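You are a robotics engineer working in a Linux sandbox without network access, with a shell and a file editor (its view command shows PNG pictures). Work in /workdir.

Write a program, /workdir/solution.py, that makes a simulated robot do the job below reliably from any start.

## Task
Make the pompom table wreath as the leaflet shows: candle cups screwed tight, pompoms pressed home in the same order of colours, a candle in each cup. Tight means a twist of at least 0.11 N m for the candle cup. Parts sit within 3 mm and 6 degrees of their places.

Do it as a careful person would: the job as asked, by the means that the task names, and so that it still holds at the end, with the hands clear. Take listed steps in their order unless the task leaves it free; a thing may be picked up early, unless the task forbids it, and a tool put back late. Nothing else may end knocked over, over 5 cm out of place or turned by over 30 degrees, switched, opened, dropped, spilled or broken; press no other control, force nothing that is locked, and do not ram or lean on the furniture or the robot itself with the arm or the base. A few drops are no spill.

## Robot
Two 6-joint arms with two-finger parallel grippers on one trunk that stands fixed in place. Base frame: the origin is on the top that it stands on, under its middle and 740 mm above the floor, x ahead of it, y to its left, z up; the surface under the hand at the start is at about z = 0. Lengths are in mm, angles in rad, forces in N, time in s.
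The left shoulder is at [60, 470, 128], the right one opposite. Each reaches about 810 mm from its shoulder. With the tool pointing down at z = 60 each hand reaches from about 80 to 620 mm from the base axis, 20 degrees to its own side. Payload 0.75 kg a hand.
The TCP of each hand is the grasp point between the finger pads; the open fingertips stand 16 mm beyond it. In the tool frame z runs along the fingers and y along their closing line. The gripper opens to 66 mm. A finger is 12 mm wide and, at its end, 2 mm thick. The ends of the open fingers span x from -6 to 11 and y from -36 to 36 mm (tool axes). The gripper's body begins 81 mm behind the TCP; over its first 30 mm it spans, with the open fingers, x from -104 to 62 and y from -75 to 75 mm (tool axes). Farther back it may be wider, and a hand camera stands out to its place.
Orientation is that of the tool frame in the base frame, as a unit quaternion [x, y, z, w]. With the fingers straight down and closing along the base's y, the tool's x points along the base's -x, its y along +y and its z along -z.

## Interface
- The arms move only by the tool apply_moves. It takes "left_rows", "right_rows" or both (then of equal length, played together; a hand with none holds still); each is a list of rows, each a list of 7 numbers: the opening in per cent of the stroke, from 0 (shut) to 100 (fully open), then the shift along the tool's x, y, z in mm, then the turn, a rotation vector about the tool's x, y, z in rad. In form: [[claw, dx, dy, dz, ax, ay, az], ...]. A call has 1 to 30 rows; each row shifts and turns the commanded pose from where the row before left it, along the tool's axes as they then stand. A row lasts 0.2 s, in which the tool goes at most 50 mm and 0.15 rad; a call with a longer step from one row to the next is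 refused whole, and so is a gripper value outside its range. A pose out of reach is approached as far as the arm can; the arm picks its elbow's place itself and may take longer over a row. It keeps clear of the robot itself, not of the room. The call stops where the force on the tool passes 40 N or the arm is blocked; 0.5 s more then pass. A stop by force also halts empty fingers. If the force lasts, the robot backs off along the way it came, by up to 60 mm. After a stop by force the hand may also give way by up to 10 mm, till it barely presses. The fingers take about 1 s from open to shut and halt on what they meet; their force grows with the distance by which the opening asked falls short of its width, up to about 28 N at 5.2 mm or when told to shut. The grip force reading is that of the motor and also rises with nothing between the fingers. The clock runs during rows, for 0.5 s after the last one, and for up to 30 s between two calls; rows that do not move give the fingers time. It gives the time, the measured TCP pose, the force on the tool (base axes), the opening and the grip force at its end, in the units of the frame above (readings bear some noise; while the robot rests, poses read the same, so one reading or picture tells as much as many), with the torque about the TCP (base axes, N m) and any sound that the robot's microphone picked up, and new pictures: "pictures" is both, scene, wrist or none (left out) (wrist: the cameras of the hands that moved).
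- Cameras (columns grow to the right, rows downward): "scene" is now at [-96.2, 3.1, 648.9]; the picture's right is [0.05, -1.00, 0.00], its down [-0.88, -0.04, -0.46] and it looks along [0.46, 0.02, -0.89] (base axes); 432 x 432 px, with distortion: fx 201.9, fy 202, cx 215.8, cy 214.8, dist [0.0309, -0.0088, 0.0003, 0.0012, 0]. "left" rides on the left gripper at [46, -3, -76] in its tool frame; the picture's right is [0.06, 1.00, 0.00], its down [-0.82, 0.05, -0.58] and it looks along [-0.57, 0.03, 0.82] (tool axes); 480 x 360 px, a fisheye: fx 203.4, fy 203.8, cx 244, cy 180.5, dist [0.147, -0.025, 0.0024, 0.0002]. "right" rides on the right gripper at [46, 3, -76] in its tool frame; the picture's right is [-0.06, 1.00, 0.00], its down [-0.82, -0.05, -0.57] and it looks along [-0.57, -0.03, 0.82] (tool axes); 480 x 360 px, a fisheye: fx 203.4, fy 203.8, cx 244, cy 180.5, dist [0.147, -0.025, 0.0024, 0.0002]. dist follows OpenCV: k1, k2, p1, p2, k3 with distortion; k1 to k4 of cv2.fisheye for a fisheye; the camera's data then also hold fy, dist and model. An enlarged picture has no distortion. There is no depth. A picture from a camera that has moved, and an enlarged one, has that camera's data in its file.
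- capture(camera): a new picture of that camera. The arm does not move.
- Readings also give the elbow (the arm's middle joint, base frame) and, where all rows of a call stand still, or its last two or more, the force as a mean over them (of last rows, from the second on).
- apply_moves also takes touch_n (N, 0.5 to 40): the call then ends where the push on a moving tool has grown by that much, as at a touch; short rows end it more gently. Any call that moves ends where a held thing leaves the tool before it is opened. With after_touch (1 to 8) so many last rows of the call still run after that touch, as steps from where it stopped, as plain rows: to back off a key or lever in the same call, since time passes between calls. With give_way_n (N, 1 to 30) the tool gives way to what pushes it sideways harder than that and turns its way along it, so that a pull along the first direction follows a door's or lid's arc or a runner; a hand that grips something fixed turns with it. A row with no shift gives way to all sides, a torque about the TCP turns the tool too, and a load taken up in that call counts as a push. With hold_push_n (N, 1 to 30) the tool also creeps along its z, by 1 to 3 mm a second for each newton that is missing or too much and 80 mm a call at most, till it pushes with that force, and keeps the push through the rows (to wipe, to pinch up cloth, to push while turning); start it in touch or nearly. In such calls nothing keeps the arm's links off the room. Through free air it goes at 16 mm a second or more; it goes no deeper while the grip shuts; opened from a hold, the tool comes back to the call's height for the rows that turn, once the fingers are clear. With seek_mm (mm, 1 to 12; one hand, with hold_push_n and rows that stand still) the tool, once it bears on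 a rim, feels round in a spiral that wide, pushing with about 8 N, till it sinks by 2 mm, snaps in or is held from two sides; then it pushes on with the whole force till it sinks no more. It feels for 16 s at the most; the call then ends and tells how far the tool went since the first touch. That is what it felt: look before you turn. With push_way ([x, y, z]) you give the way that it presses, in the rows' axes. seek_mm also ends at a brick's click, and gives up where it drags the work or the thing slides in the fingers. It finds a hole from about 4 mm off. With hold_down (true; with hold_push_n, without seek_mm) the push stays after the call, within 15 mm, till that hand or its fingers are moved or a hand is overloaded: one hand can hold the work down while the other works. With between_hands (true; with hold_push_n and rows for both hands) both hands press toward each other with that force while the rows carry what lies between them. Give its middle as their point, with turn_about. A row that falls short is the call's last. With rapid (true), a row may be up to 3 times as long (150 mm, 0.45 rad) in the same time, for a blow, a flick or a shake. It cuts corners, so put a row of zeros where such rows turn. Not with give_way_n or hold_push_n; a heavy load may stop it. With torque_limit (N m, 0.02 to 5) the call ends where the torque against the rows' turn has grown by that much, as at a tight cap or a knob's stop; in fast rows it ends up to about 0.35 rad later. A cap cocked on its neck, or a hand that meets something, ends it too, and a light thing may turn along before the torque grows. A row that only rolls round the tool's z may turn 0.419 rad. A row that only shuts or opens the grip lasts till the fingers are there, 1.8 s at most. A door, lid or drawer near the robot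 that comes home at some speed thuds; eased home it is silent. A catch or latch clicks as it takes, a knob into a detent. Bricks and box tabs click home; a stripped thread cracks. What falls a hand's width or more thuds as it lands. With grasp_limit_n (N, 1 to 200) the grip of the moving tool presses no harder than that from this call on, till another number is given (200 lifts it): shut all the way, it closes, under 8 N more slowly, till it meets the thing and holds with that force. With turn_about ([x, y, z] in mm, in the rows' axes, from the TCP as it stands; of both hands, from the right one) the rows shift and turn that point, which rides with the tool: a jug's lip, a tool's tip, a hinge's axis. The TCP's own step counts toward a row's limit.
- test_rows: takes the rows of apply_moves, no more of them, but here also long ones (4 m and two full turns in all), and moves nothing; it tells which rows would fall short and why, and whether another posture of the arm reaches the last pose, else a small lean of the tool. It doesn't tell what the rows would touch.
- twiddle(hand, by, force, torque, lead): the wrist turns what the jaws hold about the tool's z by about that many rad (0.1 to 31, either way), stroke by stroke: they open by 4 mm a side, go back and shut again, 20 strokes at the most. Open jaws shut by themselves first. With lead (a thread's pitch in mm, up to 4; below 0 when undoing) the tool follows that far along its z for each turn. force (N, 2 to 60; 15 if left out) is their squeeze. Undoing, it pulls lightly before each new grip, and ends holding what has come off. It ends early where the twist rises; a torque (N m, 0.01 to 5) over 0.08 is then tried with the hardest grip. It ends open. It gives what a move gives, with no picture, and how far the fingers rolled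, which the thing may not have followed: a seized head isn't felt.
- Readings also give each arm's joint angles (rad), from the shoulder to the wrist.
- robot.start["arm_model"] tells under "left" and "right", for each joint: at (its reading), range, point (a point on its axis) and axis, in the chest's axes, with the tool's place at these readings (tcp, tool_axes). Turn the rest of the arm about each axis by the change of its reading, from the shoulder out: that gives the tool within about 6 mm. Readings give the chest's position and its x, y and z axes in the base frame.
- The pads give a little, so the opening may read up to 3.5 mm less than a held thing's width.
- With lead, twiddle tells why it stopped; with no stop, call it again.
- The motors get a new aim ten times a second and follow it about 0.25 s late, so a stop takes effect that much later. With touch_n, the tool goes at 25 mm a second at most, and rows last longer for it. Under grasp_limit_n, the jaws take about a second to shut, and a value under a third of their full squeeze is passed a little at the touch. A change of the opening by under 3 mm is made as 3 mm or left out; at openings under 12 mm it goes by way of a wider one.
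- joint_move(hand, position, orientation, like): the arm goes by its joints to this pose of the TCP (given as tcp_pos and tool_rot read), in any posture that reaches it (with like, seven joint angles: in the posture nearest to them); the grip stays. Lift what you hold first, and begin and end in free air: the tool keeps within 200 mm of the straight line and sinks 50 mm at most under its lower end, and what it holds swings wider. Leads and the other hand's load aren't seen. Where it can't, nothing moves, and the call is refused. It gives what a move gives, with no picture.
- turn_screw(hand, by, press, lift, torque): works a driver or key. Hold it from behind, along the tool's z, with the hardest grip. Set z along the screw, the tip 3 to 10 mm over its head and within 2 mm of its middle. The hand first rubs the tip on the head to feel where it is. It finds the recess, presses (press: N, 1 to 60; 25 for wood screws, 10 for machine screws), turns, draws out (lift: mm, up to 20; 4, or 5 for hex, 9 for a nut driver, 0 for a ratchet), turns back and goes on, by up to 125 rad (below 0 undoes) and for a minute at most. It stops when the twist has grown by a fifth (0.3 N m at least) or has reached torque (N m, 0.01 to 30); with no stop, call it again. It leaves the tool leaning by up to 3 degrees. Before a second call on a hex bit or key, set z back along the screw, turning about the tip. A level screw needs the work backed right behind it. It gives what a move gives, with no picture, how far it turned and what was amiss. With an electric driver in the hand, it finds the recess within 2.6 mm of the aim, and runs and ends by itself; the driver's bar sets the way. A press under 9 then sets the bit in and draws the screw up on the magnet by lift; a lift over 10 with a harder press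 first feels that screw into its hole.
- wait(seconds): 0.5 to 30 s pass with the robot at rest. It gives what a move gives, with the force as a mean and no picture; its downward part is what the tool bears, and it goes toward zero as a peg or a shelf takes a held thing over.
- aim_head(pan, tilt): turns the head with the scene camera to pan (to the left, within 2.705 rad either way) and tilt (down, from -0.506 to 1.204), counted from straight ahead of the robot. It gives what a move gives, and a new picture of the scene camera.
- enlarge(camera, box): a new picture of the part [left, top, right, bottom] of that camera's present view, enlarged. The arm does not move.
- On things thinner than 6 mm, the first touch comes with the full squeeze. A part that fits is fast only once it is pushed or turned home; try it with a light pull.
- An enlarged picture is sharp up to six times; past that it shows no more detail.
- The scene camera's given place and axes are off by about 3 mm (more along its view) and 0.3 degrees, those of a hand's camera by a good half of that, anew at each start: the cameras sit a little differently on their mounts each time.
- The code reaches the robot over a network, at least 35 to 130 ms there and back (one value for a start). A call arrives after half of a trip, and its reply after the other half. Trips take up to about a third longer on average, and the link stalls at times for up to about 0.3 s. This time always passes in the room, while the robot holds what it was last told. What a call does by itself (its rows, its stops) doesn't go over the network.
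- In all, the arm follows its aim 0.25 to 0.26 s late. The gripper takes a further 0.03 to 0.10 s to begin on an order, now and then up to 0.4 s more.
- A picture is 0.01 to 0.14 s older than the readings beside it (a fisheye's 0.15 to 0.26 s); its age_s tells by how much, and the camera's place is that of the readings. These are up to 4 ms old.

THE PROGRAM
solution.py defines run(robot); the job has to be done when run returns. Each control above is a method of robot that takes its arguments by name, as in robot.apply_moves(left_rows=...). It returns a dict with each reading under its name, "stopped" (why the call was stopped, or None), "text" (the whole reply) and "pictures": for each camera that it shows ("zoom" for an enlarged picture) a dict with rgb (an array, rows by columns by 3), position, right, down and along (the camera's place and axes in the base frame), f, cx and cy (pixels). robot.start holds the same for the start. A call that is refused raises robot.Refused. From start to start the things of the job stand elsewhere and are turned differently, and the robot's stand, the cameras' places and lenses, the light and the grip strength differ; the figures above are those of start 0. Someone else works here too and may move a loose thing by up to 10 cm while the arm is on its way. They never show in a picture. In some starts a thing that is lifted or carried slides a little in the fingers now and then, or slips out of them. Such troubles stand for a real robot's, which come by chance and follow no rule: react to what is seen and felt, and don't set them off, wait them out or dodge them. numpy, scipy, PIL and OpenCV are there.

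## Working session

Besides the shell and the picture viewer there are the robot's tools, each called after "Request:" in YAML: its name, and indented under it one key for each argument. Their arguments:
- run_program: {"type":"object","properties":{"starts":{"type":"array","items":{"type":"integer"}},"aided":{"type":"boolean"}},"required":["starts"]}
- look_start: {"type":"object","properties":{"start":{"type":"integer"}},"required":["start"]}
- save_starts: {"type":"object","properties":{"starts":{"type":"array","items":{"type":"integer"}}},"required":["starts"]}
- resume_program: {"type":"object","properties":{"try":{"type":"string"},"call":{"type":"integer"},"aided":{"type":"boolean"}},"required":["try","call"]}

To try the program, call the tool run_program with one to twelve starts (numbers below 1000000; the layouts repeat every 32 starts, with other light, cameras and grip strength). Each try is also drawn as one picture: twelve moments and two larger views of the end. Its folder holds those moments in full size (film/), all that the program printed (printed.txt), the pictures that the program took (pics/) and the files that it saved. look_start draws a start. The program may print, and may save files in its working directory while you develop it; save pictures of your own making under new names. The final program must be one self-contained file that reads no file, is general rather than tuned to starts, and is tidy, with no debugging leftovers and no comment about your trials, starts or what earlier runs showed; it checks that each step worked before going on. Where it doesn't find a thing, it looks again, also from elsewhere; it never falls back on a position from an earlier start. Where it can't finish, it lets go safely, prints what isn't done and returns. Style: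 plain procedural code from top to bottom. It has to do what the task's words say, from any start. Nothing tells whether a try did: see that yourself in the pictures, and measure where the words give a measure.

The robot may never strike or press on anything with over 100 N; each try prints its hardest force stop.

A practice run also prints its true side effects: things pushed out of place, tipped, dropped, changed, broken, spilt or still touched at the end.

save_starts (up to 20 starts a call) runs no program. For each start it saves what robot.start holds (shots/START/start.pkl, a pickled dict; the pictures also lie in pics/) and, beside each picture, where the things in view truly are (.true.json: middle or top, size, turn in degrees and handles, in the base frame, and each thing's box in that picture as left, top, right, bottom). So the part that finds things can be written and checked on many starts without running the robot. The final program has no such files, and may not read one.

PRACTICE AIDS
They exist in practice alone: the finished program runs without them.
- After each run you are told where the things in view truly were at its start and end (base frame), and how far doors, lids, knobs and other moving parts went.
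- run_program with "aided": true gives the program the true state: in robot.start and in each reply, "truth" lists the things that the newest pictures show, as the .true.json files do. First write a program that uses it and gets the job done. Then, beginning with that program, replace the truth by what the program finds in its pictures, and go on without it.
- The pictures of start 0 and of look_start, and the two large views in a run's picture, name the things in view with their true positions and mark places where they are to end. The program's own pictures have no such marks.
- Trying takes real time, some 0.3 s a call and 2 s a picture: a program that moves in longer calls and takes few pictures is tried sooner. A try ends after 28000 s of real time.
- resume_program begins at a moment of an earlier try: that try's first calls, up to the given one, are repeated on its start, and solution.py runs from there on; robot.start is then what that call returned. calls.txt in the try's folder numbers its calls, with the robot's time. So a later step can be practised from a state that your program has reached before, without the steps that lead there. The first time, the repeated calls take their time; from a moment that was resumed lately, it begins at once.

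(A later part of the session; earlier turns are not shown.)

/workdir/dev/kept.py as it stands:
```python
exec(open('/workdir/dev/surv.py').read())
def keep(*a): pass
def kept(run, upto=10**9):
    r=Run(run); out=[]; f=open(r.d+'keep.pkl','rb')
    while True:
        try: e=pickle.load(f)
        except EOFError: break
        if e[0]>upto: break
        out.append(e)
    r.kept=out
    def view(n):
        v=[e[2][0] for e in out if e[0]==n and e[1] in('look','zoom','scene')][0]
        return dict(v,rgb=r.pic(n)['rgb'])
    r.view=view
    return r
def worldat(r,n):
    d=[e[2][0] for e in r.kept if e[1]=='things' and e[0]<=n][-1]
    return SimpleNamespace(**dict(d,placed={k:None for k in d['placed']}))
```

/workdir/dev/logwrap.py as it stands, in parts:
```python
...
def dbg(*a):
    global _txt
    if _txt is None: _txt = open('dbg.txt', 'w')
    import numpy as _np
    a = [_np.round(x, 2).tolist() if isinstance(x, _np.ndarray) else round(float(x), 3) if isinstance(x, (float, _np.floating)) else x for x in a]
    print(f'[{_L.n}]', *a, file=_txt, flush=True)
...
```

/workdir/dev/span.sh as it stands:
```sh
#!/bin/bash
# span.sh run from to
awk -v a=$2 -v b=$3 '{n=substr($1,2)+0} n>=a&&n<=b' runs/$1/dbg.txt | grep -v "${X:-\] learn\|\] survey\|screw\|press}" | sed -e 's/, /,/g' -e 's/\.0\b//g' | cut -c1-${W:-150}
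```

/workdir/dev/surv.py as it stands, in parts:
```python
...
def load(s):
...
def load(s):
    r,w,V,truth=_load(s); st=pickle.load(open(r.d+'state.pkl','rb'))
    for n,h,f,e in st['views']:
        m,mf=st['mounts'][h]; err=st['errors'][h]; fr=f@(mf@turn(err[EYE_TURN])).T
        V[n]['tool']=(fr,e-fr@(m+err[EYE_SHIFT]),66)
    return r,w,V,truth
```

```bash
cd /workdir; cat dev/multi.py | head -40; cat dev/logwrap.py | head -90; ls runs/017_start0 runs/017_start0/pics | head -20; ls runs/017_start0/pics | wc -l
```

```text
# multi.py run start:call ...
exec(open('/workdir/dev/kept.py').read())
import sys
ims=[];lab=[];R={}
for a in sys.argv[2:]:
    s,n=a.split(':'); n=int(n)
    r=R.setdefault(s,None) or kept(f'{sys.argv[1]}_start{s}'); R[s]=r
    n=max(e[0] for e in r.kept if e[0]<=n and e[1] in('look','zoom','scene'))
    v=r.view(n); th=[e[2][0] for e in r.kept if e[0]==n and e[1]=='load']
    im=draw(v,th,1)
    for p in v.get('holes',{}).values(): cv2.circle(im,tuple(int(x) for x in p),7,(0,255,0),1)
    ims.append(im); lab.append(f'{s}:{n}')
montage(ims,int(__import__('os').environ.get('C',min(3,len(ims)))),labels=lab)

import pickle as _pk, time as _tm, traceback as _tb
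class _Log:
    def __init__(s, robot):
        s.r = robot; s.start = robot.start; s.Refused = robot.Refused; s.n = 0; s.truth = robot.start.get('truth') or []
        s.f = open('log.pkl', 'wb'); s.t0 = _tm.time(); s._put('start', {}, robot.start)
    def _put(s, name, kw, r):
        d = {k: v for k, v in r.items() if k != 'pictures'}
        d['pictures'] = {c: {a: b for a, b in p.items() if a != 'rgb'} for c, p in r.get('pictures', {}).items()}
        _pk.dump((s.n, name, kw, d, _tm.time() - s.t0), s.f); s.f.flush()
    def __getattr__(s, name):
        def call(**kw):
            if _tm.time() - s.t0 > DEV_CAP: raise TimeoutError('cap')
            try:
                r = getattr(s.r, name)(**kw)
            except s.Refused as e:
                s.n += 1; s._put(name, kw, {'refused': str(e)}); raise
            s.n += 1; s._put(name, kw, r)
            if r.get('truth'): s.truth = r['truth']
            return r
        return call
_txt = None
def dbg(*a):
    global _txt
    if _txt is None: _txt = open('dbg.txt', 'w')
    import numpy as _np
    a = [_np.round(x, 2).tolist() if isinstance(x, _np.ndarray) else round(float(x), 3) if isinstance(x, (float, _np.floating)) else x for x in a]
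    print(f'[{_L.n}]', *a, file=_txt, flush=True)
_kf = None
def keep(tag, *items):
    global _kf
    if _kf is None: _kf = open('keep.pkl', 'wb')
    out = []
    for x in items:
        if isinstance(x, dict): x = {k: v for k, v in x.items() if k not in ('rgb', 'covered')}
        elif hasattr(x, 'arms'): x = dict(origin=x.origin, yaw=x.yaw, ring=x.ring, things=x.things, placed=list(x.placed))
        out.append(x)
    _pk.dump((_L.n, tag, out), _kf); _kf.flush()
def describe(world, t):
    c = to_board(world, t.centre); T = np.degrees(np.arccos(np.clip(-t.axis[2], -1, 1)))
    return f"{t.kind[:3]}({c[0]:.1f},{c[1]:.1f},{c[2]:.1f}" + (f" T{T:.0f}/{np.degrees(np.arctan2(t.axis[1], t.axis[0])):.0f}" if T > 1 else "") + f" c{t.clarity:.1f})"
def true_near(world, p):
    if not _L.start.get('truth'): return ''
    cy = max(t['centre'][1] for t in _L.start['truth'] if 'battery' in t['name']) - 365
    c = to_board(world, p)
    ts = [(np.array(t['centre']) - [384, cy, 0], t) for t in _L.truth]
    q, t = min(ts, key=lambda x: norm(x[0] - c))
    return f"TRUE({q[0]:.0f},{q[1]:.0f},{q[2]:.0f} T{t['tilt']}/{t['yaw']+90:.0f})" if norm(q - c) < 30 else ''
def dev_steps(world):
    global _W, STEPS_TODO
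    _W = world
    import os
    key = tuple(round(x) for x in _L.start['right_tcp_pos'] + _L.start['left_tcp_pos'])
    todo = DEV_TODO(_L.start['pictures']['scene']['f'], key)
    if todo:
        global parts_left
        parts_left = lambda world: [(k, p) for k, p in todo if (k, p) not in world.done]
    return os.getcwd(), key, todo
def dev_give_up(world, part):
    dbg("GIVE UP", part); world.done.add(part); return True
_run = run
def run(robot):
    global _L
    _L = _Log(robot)
    try:
        _run(_L)
    except Exception:
        dbg(_tb.format_exc()); print(_tb.format_exc()[-40:])
    dbg('real time', _tm.time() - _L.t0, len(_W.placed))
    print(len(_W.placed))
runs/017_start0:
calls.txt
dbg.txt
film
film.png
keep.pkl
log.pkl
pics
printed.txt
solution.py

runs/017_start0/pics:
000_left.json
000_left.png
000_right.json
000_right.png
000_scene.json
000_scene.png
006_scene.json
006_scene.png
844
```

```bash
cd /workdir; C=3 python dev/multi.py 017 5:793 5:794 0:774 0:779 0:801 0:802 2>&1 | tail -3
```

```text
(no output)
```

View /workdir/v/m.png

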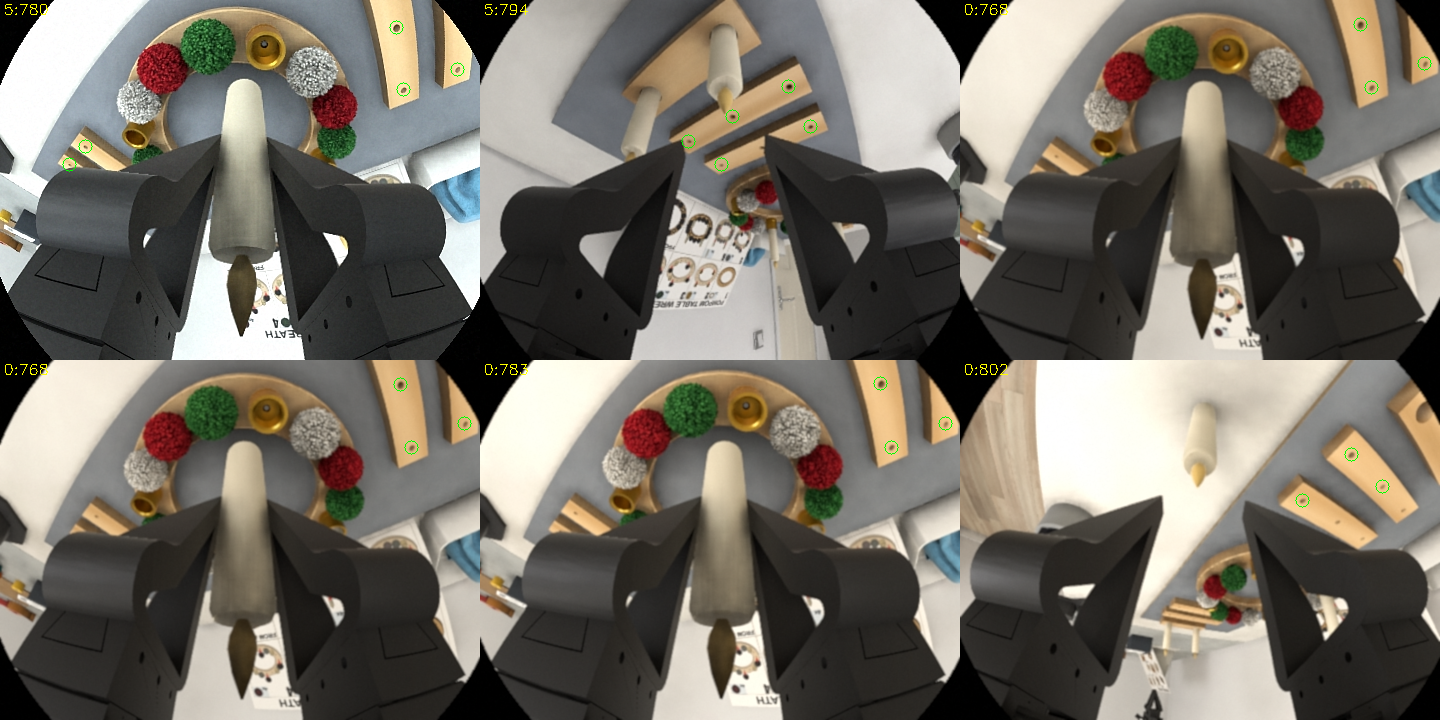

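```bash
cd /workdir; cat dev/land.py; cat dev/kept.py | head -70; python - <<'E'
import pickle
f=open('runs/017_start0/log.pkl','rb')
while True:
    try: n,name,kw,d,t=pickle.load(f)
    except EOFError: break
    if n==768:
        for x in d['truth']:
            if 'pom' not in x['name']: print(x)
E
```

```text
exec(open('/workdir/dev/kept.py').read())
import sys,re
run=sys.argv[1]
vec=lambda l:[np.array(eval(x)) for x in re.findall(r'\[[-\d., e]+,[-\d., e]+\]',l)]
F=lambda v:'(%.1f,%.1f,%.1f)'%tuple(v)
A=[]
for d in sorted(glob.glob(f'/workdir/runs/{run}_start*')):
    r=kept(d); s=d.split('start')[-1]; first=False
    for l in open(d+'/dbg.txt'):
        if '] DELIVER' in l: kind=l.split()[3]; hand=l.split()[2]
        elif '] mouth' in l:
            n0=int(l[1:l.index(']')]); h=vec(l)[-1]; h=h/np.linalg.norm(h); M=np.array([[h[0],h[1],0],[-h[1],h[0],0],[0,0,1]]); first=True
        elif '] feel' in l and first:
            first=False; n1=int(l[1:l.index(']')]); f=vec(l)[0]
            k=max(i for i,e in enumerate(r.kept) if e[1]=='load' and e[0]<n0); th=r.kept[k][2][0]; fr,tcp,_=r.kept[k-1][2][0]['tool']
            end=fr.T@(end_of(th)-tcp)
            P=lambda n:np.array(r.by[n][3][hand+'_tcp_pos'])+Rotation.from_quat(r.by[n][3][hand+'_tool_rot']).as_matrix()@end
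            seq=[M@(P(n)-P(n1)+f) for n in range(n0+1,n1+1)]
            A.append((kind,seq))
            if norm(seq[-1][:2])>1.5: print(s,n0,kind,hand[0],*map(F,seq), np.round(np.delete(r.by[n1][3][hand+'_joint angles'],2),1))
for kinds in (('cup',),COLOURS):
    B=[q for k,q in A if k in kinds]
    for nm,i in(('straight',0),('tuned',-2),('landed',-1)): print(kinds[0],nm,F(np.mean([q[i] for q in B],0)),F(np.std([q[i] for q in B],0)))
    print(F(np.mean([q[-1]-q[-2] for q in B],0)),F(np.std([q[-1]-q[-2] for q in B],0)),np.bincount([len(q) for q in B]))
exec(open('/workdir/dev/surv.py').read())
def keep(*a): pass
def kept(run, upto=10**9):
    r=Run(run); out=[]; f=open(r.d+'keep.pkl','rb')
    while True:
        try: e=pickle.load(f)
        except EOFError: break
        if e[0]>upto: break
        out.append(e)
    r.kept=out
    def view(n):
        v=[e[2][0] for e in out if e[0]==n and e[1] in('look','zoom','scene')][0]
        return dict(v,rgb=r.pic(n)['rgb'])
    r.view=view
    return r
def worldat(r,n):
    d=[e[2][0] for e in r.kept if e[1]=='things' and e[0]<=n][-1]
    return SimpleNamespace(**dict(d,placed={k:None for k in d['placed']}))
{'name': 'battery candle', 'centre': [465.0, 101.0, 105.0], 'size': [22.0, 22.0, 125.0], 'yaw': -60.0, 'tilt': 0, 'foot_top_z': [42.0, 167.0]}
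{'name': 'battery candle', 'centre': [301.0, 80.0, 172.0], 'size': [22.0, 22.0, 125.0], 'yaw': -138.0, 'tilt': 2, 'foot_top_z': [109.0, 235.0]}
{'name': 'battery candle', 'centre': [294.0, -345.0, 72.0], 'size': [22.0, 22.0, 125.0], 'yaw': -90.0, 'tilt': 0, 'foot_top_z': [9.0, 134.0]}
{'name': 'battery candle', 'centre': [394.0, -345.0, 72.0], 'size': [22.0, 22.0, 125.0], 'yaw': -90.0, 'tilt': 0, 'foot_top_z': [9.0, 134.0]}
{'name': 'candle cup', 'centre': [298.0, 102.0, 47.0], 'size': [32.0, 32.0, 31.0], 'yaw': 179.0, 'tilt': 0, 'foot_top_z': [31.0, 62.0]}
{'name': 'candle cup', 'centre': [465.0, 101.0, 47.0], 'size': [32.0, 32.0, 31.0], 'yaw': -96.0, 'tilt': 0, 'foot_top_z': [31.0, 62.0]}
{'name': 'candle cup', 'centre': [464.0, -66.0, 47.0], 'size': [32.0, 32.0, 31.0], 'yaw': 98.0, 'tilt': 0, 'foot_top_z': [31.0, 62.0]}
{'name': 'candle cup', 'centre': [297.0, -65.0, 47.0], 'size': [32.0, 32.0, 31.0], 'yaw': 25.0, 'tilt': 0, 'foot_top_z': [31.0, 62.0]}
```

```bash
cd /workdir; cat src/b_move.py
```

```text
# ---------------------------------------------------------------------------------------------------------------------
# Moving an arm. Its error model is a vector: joint zeros, hand camera shift and turn, base shift, flex under the
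# arm's weight, and the play that the joints have taken up in the present posture.

ZEROS, EYE_SHIFT, EYE_TURN, BASE_SHIFT, FLEX, PLAY = (slice(0, 6), slice(6, 9), slice(9, 12), slice(12, 15),
                                                       slice(15, 18), slice(18, 24))
ERROR_SPREAD = np.array([0.025, 0.025, 0.025, 0.06, 0.04, 0.06] + [1.5] * 3 + [0.003] * 3 + [4.0, 4.0, 1.5]
                        + [0.001, 0.002, 0.008] + [0.0006, 0.0006, 0.0008, 0.0015, 0.0012, 0.0015])
SAG = np.array([0.0, 2.9, 2.3, 12.0, 12.0, 0.0]) / 1000
GIVE = np.array([7.5, 2.9, 2.3, 18.0, 12.0, 40.0]) / 1000
FRICTION = np.array([4.0, 12.5, 5.0, 2.5, 3.5, 4.5]) / 1000


class Trouble(Exception):
    """A step did not go as planned."""


def make_arm(robot, hand):
    arm = SimpleNamespace(robot=robot, hand=hand, error=np.zeros(24), spread=np.diag(ERROR_SPREAD ** 2), q=None,
                          aim=None, claw=100.0, load=None, misses=0, blind=0, parked=False, snapped=False,
                          lens=robot.start["pictures"][hand])
    take_reading(arm, robot.start)
    frame, tcp = chain(hand, arm.q)[:2]
    arm.mount_frame = frame.T @ given_frame(arm.lens)
    arm.mount = frame.T @ (np.array(arm.lens["position"]) - tcp)
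    return arm


def take_reading(arm, reply):
    """Joint angles from the joint and pose readings together, which is finer than either."""
    hand = arm.hand
    q = np.delete(np.array(reply[hand + "_joint angles"], float), 2)
    frame, tcp = chain(hand, q)[:2]
    miss = np.r_[reply[hand + "_tcp_pos"] - tcp,
                 turn_between(frame, Rotation.from_quat(reply[hand + "_tool_rot"]).as_matrix())]
    weight = np.array([10.0] * 3 + [1600.0] * 3)
    rows = np.r_[jacobian(hand, q) * weight[:, None], 1600 * np.eye(6)]
    q = q + np.linalg.lstsq(rows, np.r_[miss * weight, np.zeros(6)], rcond=None)[0]
    if arm.q is not None:
        keep = np.ones(24)
        keep[PLAY] = np.exp(-norm(q - arm.q) / 0.3)
        arm.error = arm.error * keep
        arm.spread = arm.spread * np.outer(keep, keep) + np.diag((1 - keep ** 2) * ERROR_SPREAD ** 2)
    arm.q, arm.reply = q, reply
    arm.width = reply[hand + "_gripper_width"]
    arm.snapped |= any(line.startswith("heard") and "snap" in line for line in reply.get("text", "").splitlines())


def joint_error(arm, q, error):
    flex = np.r_[0.0, error[FLEX], error[FLEX][-1], 0.0]
    return error[ZEROS] + error[PLAY] + flex * weight_torque(arm.hand, q)


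def tool_pose(arm, q=None, error=None):
    """Where the tool truly is at these joint readings."""
    q, error = arm.q if q is None else q, arm.error if error is None else error
    frame, tcp = chain(arm.hand, q + joint_error(arm, q, error))[:2]
    return frame, tcp + error[BASE_SHIFT]


def place_of(arm, point):
    frame, tcp = tool_pose(arm)
    return tcp + frame @ point


def joints_for(arm, frame, tcp):
    """The joint readings at which the tool truly has this pose."""
    q = solve_joints(arm.hand, frame, tcp - arm.error[BASE_SHIFT])
    return q - joint_error(arm, q, arm.error)


def rest_aim(arm, q):
    return q - SAG * weight_torque(arm.hand, q)


def sync_aim(arm):
    """Give the arm a known aim at its present pose."""
    frame, tcp = chain(arm.hand, rest_aim(arm, arm.q))[:2]
    like = np.insert(arm.q, 2, 0.0)
    reply = arm.robot.joint_move(hand=arm.hand, position=tcp.tolist(),
                                 orientation=Rotation.from_matrix(frame).as_quat().tolist(), like=like.tolist())
    arm.aim = frame, tcp
    take_reading(arm, reply)


def send_rows(arm, rows, aim, **options):
    """Play rows that end at a commanded pose. Any stop but at an asked-for torque is trouble."""
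    arm.claw, arm.parked = rows[-1][0], False
    size = -(-len(rows) // -(-len(rows) // 30))
    for first in range(0, len(rows), size):
        take_reading(arm, arm.robot.apply_moves(**{arm.hand + "_rows": rows[first:first + size]}, **options))
        stop = arm.reply["stopped"]
        if stop:
            arm.aim = chain(arm.hand, arm.q)[:2]
            if "torque grew" in stop:
                return
            raise Trouble(stop)
    arm.aim = aim


def play_aims(arm, aims):
    """Send the arm through these joint aims, in as few rows as their steps allow."""
    if not np.isfinite(aims).all():
        raise Trouble("a pose is out of reach")
    rows, (frame, tcp) = [], arm.aim
    for next_frame, next_tcp in zip(*chain(arm.hand, np.asarray(aims))[:2]):
        shift, swing = next_tcp - tcp, turn_between(frame, next_frame)
        parts = int(max(norm(shift) / 49, norm(swing) / 0.148)) + 1
        for _ in range(parts):
            rows.append([arm.claw] + (frame.T @ shift / parts).tolist() + (frame.T @ swing / parts).tolist())
            frame = turn(swing / parts) @ frame
        frame, tcp = next_frame, next_tcp
    send_rows(arm, rows, (frame, tcp))


def friction_aims(arm, points):
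    """Aims that bring the joints to these readings in turn, each joint led by its friction."""
    aims, lead, previous = [], np.zeros(6), arm.q
    for q in points:
        lead, previous = np.clip(lead + (q - previous) / 0.002, -1, 1), q
        aims.append(rest_aim(arm, q) + FRICTION * lead)
    return aims


def pass_through(arm, points, trust):
    """Bring the joints to these readings in turn; a share of the miss at the end is put down to the aim."""
    aims = friction_aims(arm, points)
    play_aims(arm, aims)
    arm.aim = chain(arm.hand, aims[-1] + trust * np.clip(arm.q - points[-1], -0.012, 0.012))[:2]


def follow(arm, path, speed=1.0):
    """Follow a dense joint path, easing in and out."""
    path = np.vstack([arm.q, path])
    if not np.isfinite(path).all():
        raise Trouble("a pose is out of reach")
    frames, tcps = chain(arm.hand, path)[:2]
    effort = np.maximum.reduce([norm(np.diff(tcps, axis=0)) / 42, norm(turn_between(frames[:-1], frames[1:])) / 0.135,
                                np.abs(np.diff(path, axis=0)).max(1) / 0.2]) / speed + 1e-9
    done = np.r_[0, np.cumsum(effort)]
    steps = np.r_[0.5, np.ones(int(done[-1])), 0.5, 0.2] if done[-1] > 0.4 else np.array([0.7, 0.3])
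    marks = np.cumsum(steps) / steps.sum() * done[-1]
    pass_through(arm, np.stack([np.interp(marks, done, path[:, j]) for j in range(6)], -1), 0.4)


def go_straight(arm, frame, tcp, speed=1.0):
    now_frame, now_tcp = tool_pose(arm)
    swing = turn_between(now_frame, frame)
    count = int(max(norm(tcp - now_tcp) / 8, norm(swing) / 0.05)) + 1
    part = np.arange(1, count + 1)[:, None] / count
    follow(arm, joints_for(arm, turn(part * swing) @ now_frame, now_tcp + part * (tcp - now_tcp)), speed)


def push_along(arm, frame, point, spots, forces):
    """Take a point of the tool over these spots, the soft joints bent just so that it presses straight down."""
    points = joints_for(arm, np.broadcast_to(frame, (len(spots), 3, 3)), np.array(spots) - frame @ point)
    downward = -jacobian(arm.hand, arm.q, chain(arm.hand, arm.q)[1] + frame @ point)[2] / 1000
    play_aims(arm, friction_aims(arm, points + np.outer(forces, GIVE * downward)))


def rise(arm, height, speed=0.6):
    """Go straight up, as far as the reach allows and on by the shoulder alone."""
    frame, tcp = tool_pose(arm)
    heights = np.linspace(0, height, int(height / 5) + 2)
    path = joints_for(arm, np.broadcast_to(frame, (len(heights), 3, 3)), tcp + heights[:, None] * UP)
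    fine = ((path > Q_LOW + 0.05) & (path < Q_HIGH - 0.05)).all(1) & (path[:, 2] > STRAIGHT_ELBOW + 0.15)
    path = np.vstack([arm.q, path[1:][np.cumprod(fine[1:]) > 0]])
    left = height - heights[len(path) - 1]
    follow(arm, np.vstack([path, path[-1] - LIFT * left / norm((tcp - shoulder_of(arm.hand))[:2])]), speed)


def roll(arm, angle, lead=0.0, **options):
    """Turn the tool about its own axis, advancing by the lead for each turn."""
    count, (frame, tcp) = int(abs(angle) / 0.41) + 1, arm.aim
    advance = lead * angle / (2 * np.pi)
    send_rows(arm, [[arm.claw, 0, 0, advance / count, 0, 0, angle / count]] * count,
              (frame @ about_z(np.array(angle)), tcp + advance * frame[:, 2]), **options)


def claw_for(width):
    return float(np.clip(100 * width / STROKE, 0, 100))


def set_claw(arm, width):
    """Open the fingers to a width in mm, or shut them with 0."""
    send_rows(arm, [[claw_for(width), 0, 0, 0, 0, 0, 0]], arm.aim)


def close_in(arm, frame, tcp, point=(0, 0, 0), within=0.7):
    """Come down to a pose from just above it, each joint the same way every time, till a point of the tool lands well."""
    goal, above = [joints_for(arm, frame, tcp + z * UP) for z in (0, 3)]
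    way = np.where(goal > above, 1, -1) * np.maximum(np.abs(goal - above), 0.005)
    for _ in range(3):
        pass_through(arm, goal - np.outer([1, 1, 0.5, 0.15, 0], way), 1.0)
        miss = tcp + frame @ point - place_of(arm, point)
        dbg("close", miss, (arm.q - goal) * 1000)
        if norm(miss[:2]) < within and abs(miss[2]) < 1.3:
            return
```

```bash
cd /workdir; cat > dev/cand.py <<'E'
import sys,re,glob,pickle,numpy as np
run=sys.argv[1]; kind=sys.argv[2] if len(sys.argv)>2 else 'candle'
for d in sorted(glob.glob(f'/workdir/runs/{run}_start*')):
    s=d.split('start')[-1]; on=False; out=''
    for l in open(d+'/dbg.txt'):
        l=l.strip().replace(', ',',')
        if '] DELIVER' in l or '] PICK' in l or 'TROUBLE' in l or 'REST' in l:
            if on: print(out)
            on='] DELIVER' in l and kind in l; out=f"{s}:{l[1:l.index(']')]} "+' '.join(l.split()[2:5:2]) if on else ''
        elif on and '] mouth' in l: out+=' '+(re.search(r'T\d+/-?\d+\)',l[l.index('TRUE'):]).group(0)[:-1] if 'TRUE' in l else '')
        elif on and ('] feel' in l or '] in ' in l):
            v=eval(re.findall(r'\[[-\d.,e]+,[-\d.,e]+\]',l)[0]); out+=(' I' if '] in ' in l else ' ')+'(%.1f,%.1f,%.1f)'%tuple(v)
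        elif on and 'FASTENED' in l: out+=' OK'
    if on: print(out)
E
python dev/cand.py 017 | cut -c1-170
```

```text
0:741 left 2 T1/29 (-1.3,2.1,-9.4) I(-0.1,1.3,-19.7) OK
0:765 left 6 T2/-48 (-0.2,1.0,-2.6) (-1.7,0.9,-1.9) (-0.1,0.3,-2.9) (1.0,0.4,-3.4)
0:780 left 6 T2/-47 (-0.2,0.6,-2.3) (0.5,0.4,-3.2) (0.1,0.6,-2.6) (0.1,0.3,-2.3)
0:884 right 6 T1/81 (0.1,0.7,-1.4) (-1.2,-1.0,-5.3) I(-0.9,0.3,-19.2) OK
0:968 right 10 T1/37 (-0.2,0.1,-1.5) (-1.1,0.0,-2.6) (-1.8,-0.5,-4.0) (-2.4,-1.1,-1.4)
0:984 right 10 T1/34 (-0.6,0.3,-1.1) (-2.2,-0.9,-3.8) (-2.3,-0.9,-4.2) (-2.8,-0.9,-5.1) I(-2.4,-0.0,-18.4) OK
11:897 left 2 T0/-38 (-0.5,0.8,-1.9) (0.5,0.7,-4.3) (-1.6,1.3,-9.4) I(-0.5,1.4,-19.9) OK
11:921 left 6 T1/-44 (-0.8,0.3,-3.6) (-1.4,1.3,-5.7) I(-1.1,0.6,-18.1) OK
11:946 right 10 T1/43 (-0.2,0.1,-7.1) I(0.5,1.0,-18.8) OK
11:969 right 14 T6/8 (-1.7,-5.0,-9.0) I(-1.3,-3.0,-18.0) OK
12:804 left 2 T1/21 (-0.4,0.4,-2.2) (-0.6,1.0,-5.5) I(0.1,1.1,-20.0) OK
12:827 left 6 T0/-54 (0.4,0.4,-2.5) (-0.1,0.5,-2.4) (0.9,0.6,-1.3) (1.2,-0.1,-2.0)
12:843 left 6 T0/-52 (0.0,0.0,-4.9) I(0.2,0.2,-19.3) OK
12:883 right 10 T0/29 (0.6,-0.1,-1.7) (-0.0,-0.3,-1.5) (-0.1,-1.9,-0.1) (-1.6,-0.8,-3.6)
12:897 right 10 T0/26 (-0.1,0.6,-2.5) (-0.5,-1.0,-0.7) (-1.4,-0.8,-4.0) (-1.6,-1.9,-1.8)
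12:1153 right 10 T1/43 (-1.1,0.5,-1.1) (-1.2,-0.5,-5.5) I(-1.3,0.2,-18.2) OK
13:728 left 2 T0/44 (-1.2,1.1,-7.5) I(0.5,0.4,-20.6) OK
13:751 left 6 T1/-38 (-0.2,0.0,-3.3) (-0.6,0.5,-4.5) (-1.4,0.4,-5.8) I(-0.2,-0.9,-18.8) OK
13:778 right 10 T1/38 (0.3,-0.6,-1.6) (-0.5,-1.3,-0.8) (-1.5,-1.9,-0.9) (0.6,-1.9,-1.0)
13:793 right 10 T1/37 (0.6,-0.1,-1.6) (0.3,-0.3,-1.9) (0.3,-0.3,-1.8) (0.2,-1.1,-1.3)
13:897 right 10 T1/38 (0.4,-0.4,-1.8) (-1.5,-1.0,-4.7) I(-0.8,-0.3,-19.1) OK
16:968 left 2 T1/-30 (-0.3,0.9,-6.3) I(1.0,0.4,-19.3) OK
16:988 left 6 T1/-45 (-0.0,0.8,-4.3) (-1.3,2.2,-5.4) I(-0.4,0.9,-19.7) OK
16:1029 right 10 T1/44 (-0.8,-0.7,-5.4) I(-0.6,0.1,-18.6) OK
16:1051 right 14 T1/7 (-0.7,-0.1,-5.6) I(-0.5,0.1,-19.3) OK
17:770 left 2 T1/37 (-0.9,1.8,-5.7) I(-0.0,1.0,-19.4) OK
17:791 left 6 T1/-46 (-0.1,0.4,-5.0) I(0.4,-0.5,-19.7) OK
17:813 right 10 T4/33 (-0.7,-3.5,-5.7) I(0.3,-3.2,-21.4) OK
17:835 right 14 T1/14 (-0.4,-1.0,0.0) (0.9,-3.9,0.5) (1.3,-3.0,0.4) (2.5,-4.2,0.5)
17:850 right 14 T5/7 (-2.1,-2.6,-10.7) I(-1.5,-2.2,-24.5) OK
18:674 left 2 T0/30 (0.0,1.0,-7.3) I(0.6,0.8,-19.9) OK
18:695 left 6 T1/-47 (-0.2,0.2,-2.5) (-1.1,1.2,-5.2) I(-0.5,0.0,-19.6) OK
18:718 right 10 T3/34 (-1.2,-2.7,-5.1) I(0.2,-1.4,-20.2) OK
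18:739 right 14 T1/7 (-0.2,-0.2,-2.1) (-0.3,0.3,-6.7) I(0.1,0.9,-20.3) OK
19:911 left 2 T0/-46 (-0.4,0.6,-1.8) (-2.5,2.1,-7.4) I(-1.7,1.6,-19.1) OK
19:935 left 6 T4/-41 (-0.8,0.9,-3.1) (0.2,0.8,-2.5) (-1.4,0.5,-2.5) (-0.2,-0.1,-2.6)
19:951 left 6 T2/-36 (0.3,1.0,-2.9) (-0.3,0.4,-2.9) (0.1,0.4,-3.0) (0.5,0.4,-2.9)
19:1055 right 6 T1/10 (-1.5,-2.9,-10.0) I(-1.3,-1.8,-18.3) OK
19:1136 right 10 T1/38 (-0.2,0.2,-1.5) (-2.9,-1.7,-5.4) I(-2.3,-0.6,-16.7) OK
21:1455 left 2 T0/-35 (-1.6,1.9,-7.1) I(0.3,1.0,-18.9) OK
21:1477 left 6 T0/-46 (0.7,0.4,-2.3) (-0.3,1.2,-5.3) I(0.6,1.2,-19.6) OK
21:1499 right 10 T2/35 (-0.1,-0.7,-1.4) (-0.6,-2.2,-0.6) (-0.1,-3.1,-0.6) (-0.2,-1.8,-0.6)
21:1515 right 10 T1/31 (-1.2,-0.0,-4.9) I(-0.8,0.4,-19.4) OK
21:1537 right 14 T0/52 (0.0,-0.1,-1.7) (-0.5,-0.3,-1.4) (-2.6,-1.0,-9.3) I(-0.9,0.3,-20.1) OK
27:913 left 2 T1/-38 (-0.0,0.4,-1.9) (-0.9,1.2,-7.5) I(0.9,0.8,-19.9) OK
27:936 left 6 T1/-47 (-0.8,0.9,-4.4) (-0.9,0.9,-4.6) I(-0.6,0.6,-18.7) OK
27:959 right 10 T1/38 (-0.4,-0.3,-1.8) (-1.4,-3.1,-0.3) (0.2,-2.5,-0.5) (-0.6,-3.4,-0.6)
27:974 right 10 T1/42 (-0.3,-0.5,-0.8) (-1.2,-2.0,0.3) (0.1,-2.9,0.1) (-0.2,-1.4,-0.2)
27:1078 right 10 T1/36 (-0.6,-0.1,-2.6) (-0.7,-0.6,-2.5) (-2.1,-2.2,-1.0) (-1.8,-1.4,-1.2)
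27:1094 right 10 T1/31 (0.6,-0.2,-3.0) (0.2,-1.4,-2.2) (-0.8,-2.3,-1.0) (1.2,-3.9,-1.2)
3:912 left 2 T1/-30 (-0.1,0.8,-5.0) I(0.1,1.0,-19.6) OK
3:932 left 6 T1/-47 (0.3,0.5,-3.0) (0.3,0.3,-3.3) (0.6,0.4,-4.3) (-0.6,1.7,-5.3) I(-0.5,1.1,-20.4) OK
3:959 right 10 T1/37 (-0.1,-0.6,-2.4) (-0.5,-1.1,-2.1) (0.3,-1.1,-2.2) (0.1,-1.4,-1.9)
3:973 right 10 T1/37 (0.1,-0.5,-4.2) (0.3,-1.2,-1.9) (0.2,-1.0,-2.1) (-0.7,-0.9,-4.1)
3:1063 right 10 T0/38 (0.3,-0.3,-2.2) (0.1,-1.1,-1.9) (0.0,-1.2,-1.6) (0.1,-1.4,-1.0)
3:1077 right 10 T1/32 (-0.0,-0.2,-4.1) (-0.8,-0.9,-5.5) I(-0.2,-0.7,-19.5) OK
5:753 left 2 T0/30 (-0.1,0.6,-2.5) (-0.6,0.8,-2.6) (-3.0,1.9,-7.0) I(-1.6,1.3,-19.4) OK
5:777 left 6 T1/-44 (-0.6,0.3,-0.8) (-0.4,0.2,-5.5) I(0.2,-0.4,-18.9) OK
5:820 right 10 T1/46 (-1.0,-1.0,-6.1) I(0.2,0.9,-18.1) OK
```

```bash
cd /workdir; W=170 dev/span.sh 017_start11 955 990 | grep -v "learn\|close"; W=170 dev/span.sh 017_start17 805 820 | grep -v "learn\|close";  W=170 dev/span.sh 017_start19 928 940 | grep -v "learn\|close"; C=3 python dev/multi.py 017 11:969 11:972 17:813 17:816 19:935 19:938
```

```text
[955] in [0.54,0.99,-18.76] [0,0,0]
[957] FASTENED candle 10 True 1502.1
[957] PICK right can(10,-365,62.5 c3) 0.792 True 24 0 0
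[960] stand 0.787 [-2.48,-3.86,-0.01]
[965] grip 20.4 True 24 [1.02,-0.28,-1.24]
[966] lifted [-4.05,0.53,28.45]
[969] load candle 0.538 [4.44,0,7.66] [5.31,0.25,13.86]
[969]   axis 0.538 24 0 29.596 -0
[969] DELIVER right candle 14 0.496
[969] sight [0,0,20,0] 1 0.35
[972] rim 0.82 [0.11,0.29,0.01]
[972] mouth [0,0,31] can(77.5,-86.6,180.9 c0) TRUE(77,-90,198 T6/8) [-0.37,-0.78]
[977] feel [-1.73,-5.04,-9.03] [1.5,2,3]
[978] in [-1.26,-3.03,-17.99] [0,0,0]
[980] FASTENED candle 14 True 1538.5
[985] real time 2950.719 20
[805] stand 0.77 [-2.12,-4.34,-0.01]
[809] grip 20.5 True 24 [-0.49,-0.66,0.49]
[810] lifted [-0.84,-1.77,27.89]
[813] load candle 0.535 [4.11,-0,9.72] [5.37,0.44,12.83]
[813]   axis 0.535 24 0 28.391 0
[813] DELIVER right candle 10 0.463
[813] sight [0,0,0,0] 1 0
[816] rim 0.923 [-0.91,0.17,0.02]
[816] mouth [0,0,31] can(-86.8,-86.9,163.1 c0) TRUE(-87,-88,176 T4/33) [0.04,-0.88]
[820] feel [-0.69,-3.49,-5.69] [1.1,0.1,2.6]
[931] grip 20.8 True 16 [-0.35,0.97,0.59]
[932] lifted [-4.54,2.6,25.53]
[935] load candle 1 [3.93,-0,9.82] [3.94,-0.95,8.83]
[935]   axis 1 16 0 12.765 -0
[935] DELIVER left candle 6 0.603
[935] sight [0,-20,0,0] 1 0.5
[938] rim 0.999 [-0.11,0.21,0]
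[938] mouth [0,0,31] can(-81.8,64.3,162.7 c0) TRUE(-79,65,173 T4/-41) [-0.88,0.42]
```

View /workdir/v/m.png

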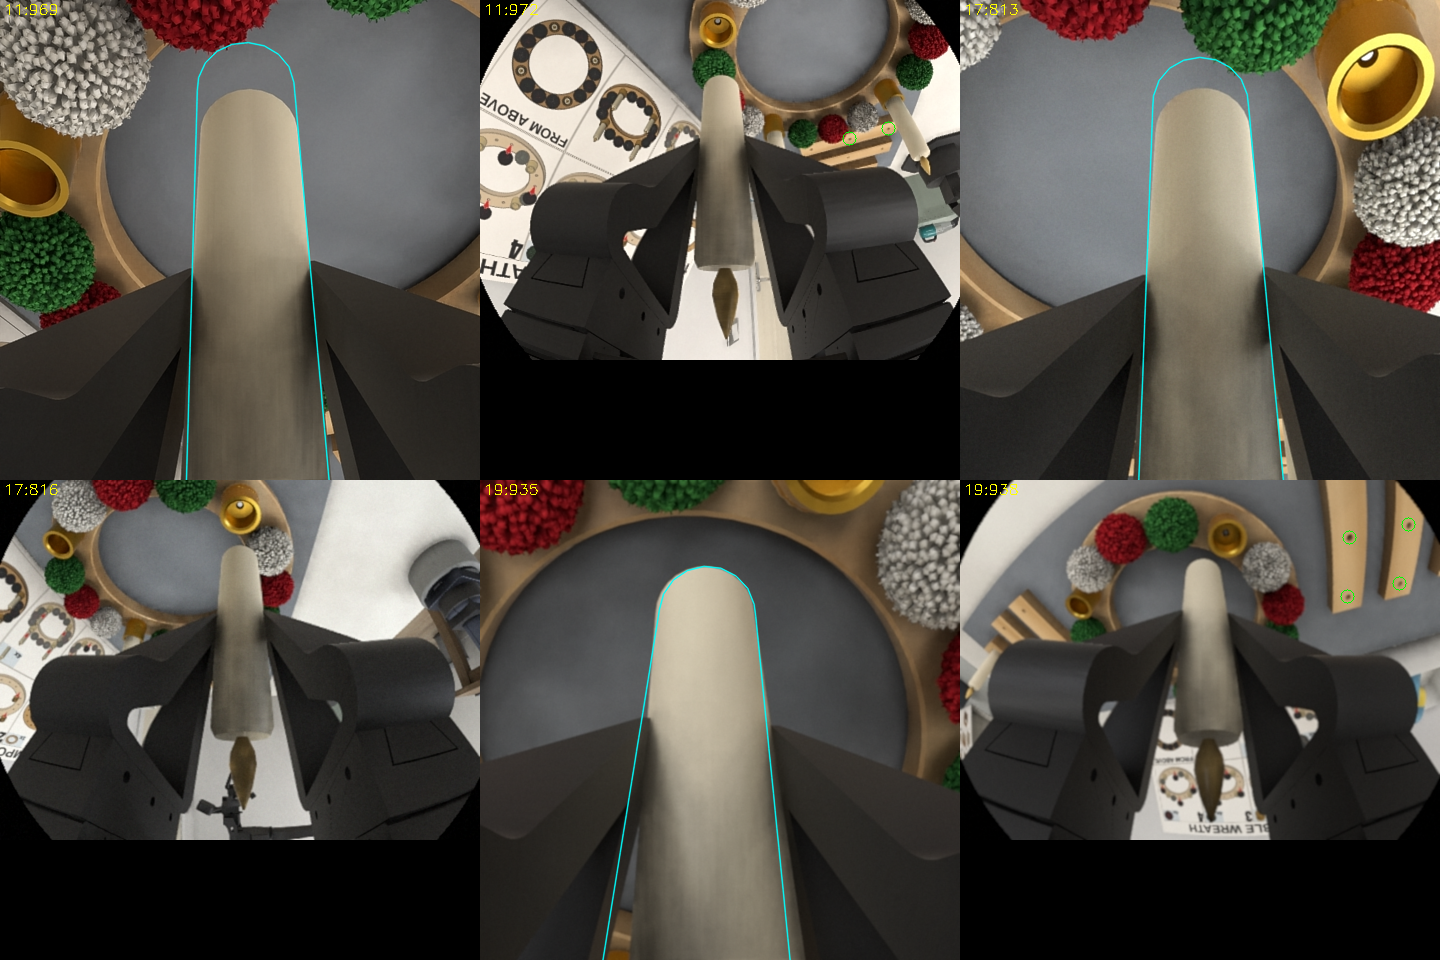

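```bash
cd /workdir; cat dev/surv.py | head -60; cat dev/inhand.py | head -40; cat dev/mode_all.py dev/mode_split.py; cat dev/ed.py
```

```text
import sys; sys.path.insert(0,'/workdir/dev')
from util import *
import glob
def dbg(*a): pass
for f in sorted(glob.glob('/workdir/src/*.py')): exec(compile(open(f).read(), f, 'exec'))
S=[3,8,17,20,27,41,118,152,190,224]
def load(s):
    r=Run(f'013_start{s}'); st=pickle.load(open(r.d+'state.pkl','rb'))
    world=SimpleNamespace(origin=st['origin'],yaw=st['yaw'],ring=st['ring'],scene_error=st['scene_error'])
    world.scene=scene_view(world,r.pic(5))
    V={n:scene_view(world,r.pic(n)) for n in (6,7,8,21,22,23,24,25)}
    for n,h,f,e in st['views']: V[n]=dict(r.pic(n),frame=f,eye=e)
    cy=r.by[0][3]['truth']; cy=[t['centre'][1] for t in cy if 'battery' in t['name']]; cy=max(cy)-365
    world.true_origin=np.array([384,cy,0.])
    def truth(n):
        out=[]
        for t in r.by[n][3]['truth']:
            t=dict(t); t['c']=on_board(world,np.array(t['centre'])-world.true_origin); out.append(t)
        return out
    return r,world,V,truth
def true_things(truth,n):
    out=[]
    for t in truth(n):
        T=np.radians(t['tilt']); az=np.radians(t['yaw']+90); d=np.array([np.sin(T)*np.cos(az),np.sin(T)*np.sin(az),-np.cos(T)])
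        if 'pompom' in t['name']: out.append(make_thing('ball',t['c']-8*d,d))
        elif 'cup' in t['name']: out.append(make_thing('cup',t['c'],d))
        else: out.append(make_thing('candle',t['c']-12.5*UP,d))
    return out
def draw(v,things,k=2):
    im=cv2.resize(v['rgb'],None,fx=k,fy=k,interpolation=cv2.INTER_CUBIC)
    for t in things:
        P=lambda p:np.round((project(v,p)+0.5)*k*8-4).astype(np.int32)
        cv2.polylines(im,[P(outline(v,SHAPES[t.kind],t.centre,t.axis))],True,(0,255,255) if t.kind!='silver' else (255,0,255),1,cv2.LINE_AA,3)
        if t.kind in COLOURS and t.axis[2]>-0.999: cv2.polylines(im,[P(outline(v,SHAPES['peg'],t.centre,t.axis))],True,(0,255,255),1,cv2.LINE_AA,3)
        if hasattr(t,'score'): cv2.putText(im,f'{t.score:.2f} {t.share:.2f}',tuple(int(x) for x in P(t.centre)//8-[30,0]),0,0.45,(255,255,0),1)
    return im
_load=load
def load(s):
    r,w,V,truth=_load(s); st=pickle.load(open(r.d+'state.pkl','rb'))
    for n,h,f,e in st['views']:
        m,mf=st['mounts'][h]; err=st['errors'][h]; fr=f@(mf@turn(err[EYE_TURN])).T
        V[n]['tool']=(fr,e-fr@(m+err[EYE_SHIFT]),66)
    return r,w,V,truth
exec(open('/workdir/dev/kept.py').read())
import sys,re
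run=sys.argv[1]; rows=[]
for d in sorted(glob.glob(f'/workdir/runs/{run}_start*')):
    r=kept(d); s=d.split('start')[-1]
    cy=max(t['centre'][1] for t in r.by[0][3]['truth'] if 'battery' in t['name'])-365
    w=worldat(r,10**9); txt=open(d+'/dbg.txt').read().splitlines()
    for k,e in enumerate(r.kept):
        if e[1]!='load': continue
        th,prior=e[2]; fr,tcp,_=r.kept[k-1][2][0]['tool']; eye=fr.T@(r.kept[k-1][2][0]['eye']-tcp)
        c,a=fr.T@(th.centre-tcp),fr.T@th.axis
        nx=[x for x in r.kept[k+1:k+3] if x[1]=='look' and x[0]<e[0]+6]
        if not nx or len(nx[0][2][0]['holes'])<3: continue
        n=nx[0][0]; f2,t2,_=nx[0][2][0]['tool']
        name='pompom' if th.kind in COLOURS else th.kind
        tr=[t for t in r.by[n][3]['truth'] if name in t['name']]
        if not tr: continue
        P=lambda t:on_board(w,np.array(t['centre'])-[384,cy,0])
        t=min(tr,key=lambda t:norm(P(t)-t2))
        if norm(P(t)-t2)>30: continue
        T=np.radians(t['tilt']); az=np.radians(t['yaw']+90)
        ct=P(t)+(8*UP if name=='pompom' else 0)
        err=f2.T@(t2+f2@c-ct); sight=unit(c-eye)
        feel=[l for l in txt if re.match(r'\[(\d+)\] feel',l) and n<int(l[1:l.index(']')])<n+9]
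        first=re.findall(r'-?[\d.]+',feel[0])[1:4] if feel else ''
        rows.append((th.kind,s,n,slant_of(a),a[1],err@sight,err@np.cross([0,1,0],sight),err[1],t['tilt'],len(feel),first, norm(c-eye)))
import collections
seen=set()
for kind in STEPS:
    R=[x for x in rows if x[0]==kind]
    if not R: continue
    print(kind,len(R),'along sight',np.mean([x[5] for x in R]).round(2),np.std([x[5] for x in R]).round(2),'across',np.mean([x[6] for x in R]).round(2),np.std([x[6] for x in R]).round(2),'y',np.mean([x[7] for x in R]).round(2),np.std([x[7] for x in R]).round(2))
    print('  ',' '.join(f'{x[1]}:{x[2]}(s{x[3]:.0f} e{x[5]:.1f} T{x[8]} f{x[9]})' for x in R if x[9]))
DEV_CAP = 4500
def DEV_TODO(f, key):
    return None
DEV_CAP = 1600
def DEV_TODO(f, key):
    if f in (172.7, 218.6, 201.9, 198.2): return None
    k = int(f * 10) % 3; cs = COLOURS[k:] + COLOURS[:k]
    return [(c, STEPS[c][(i + int(f)) % 4]) for i in range(4) for c in cs]
def sub(p, old, new, count=1):
    s=open(p).read(); assert old in s, (p, old[:60]); open(p,'w').write(s.replace(old,new,count))
def between(p, start, end, new):
    s=open(p).read(); i=s.index(start); j=s.index(end,i) if end else len(s); open(p,'w').write(s[:i]+new+s[j:])
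A,B,C,D,P,F,G=['/workdir/src/'+x+'.py' for x in 'a_geom b_move c_calib d_see e_plan f_find g_act'.split()]
```

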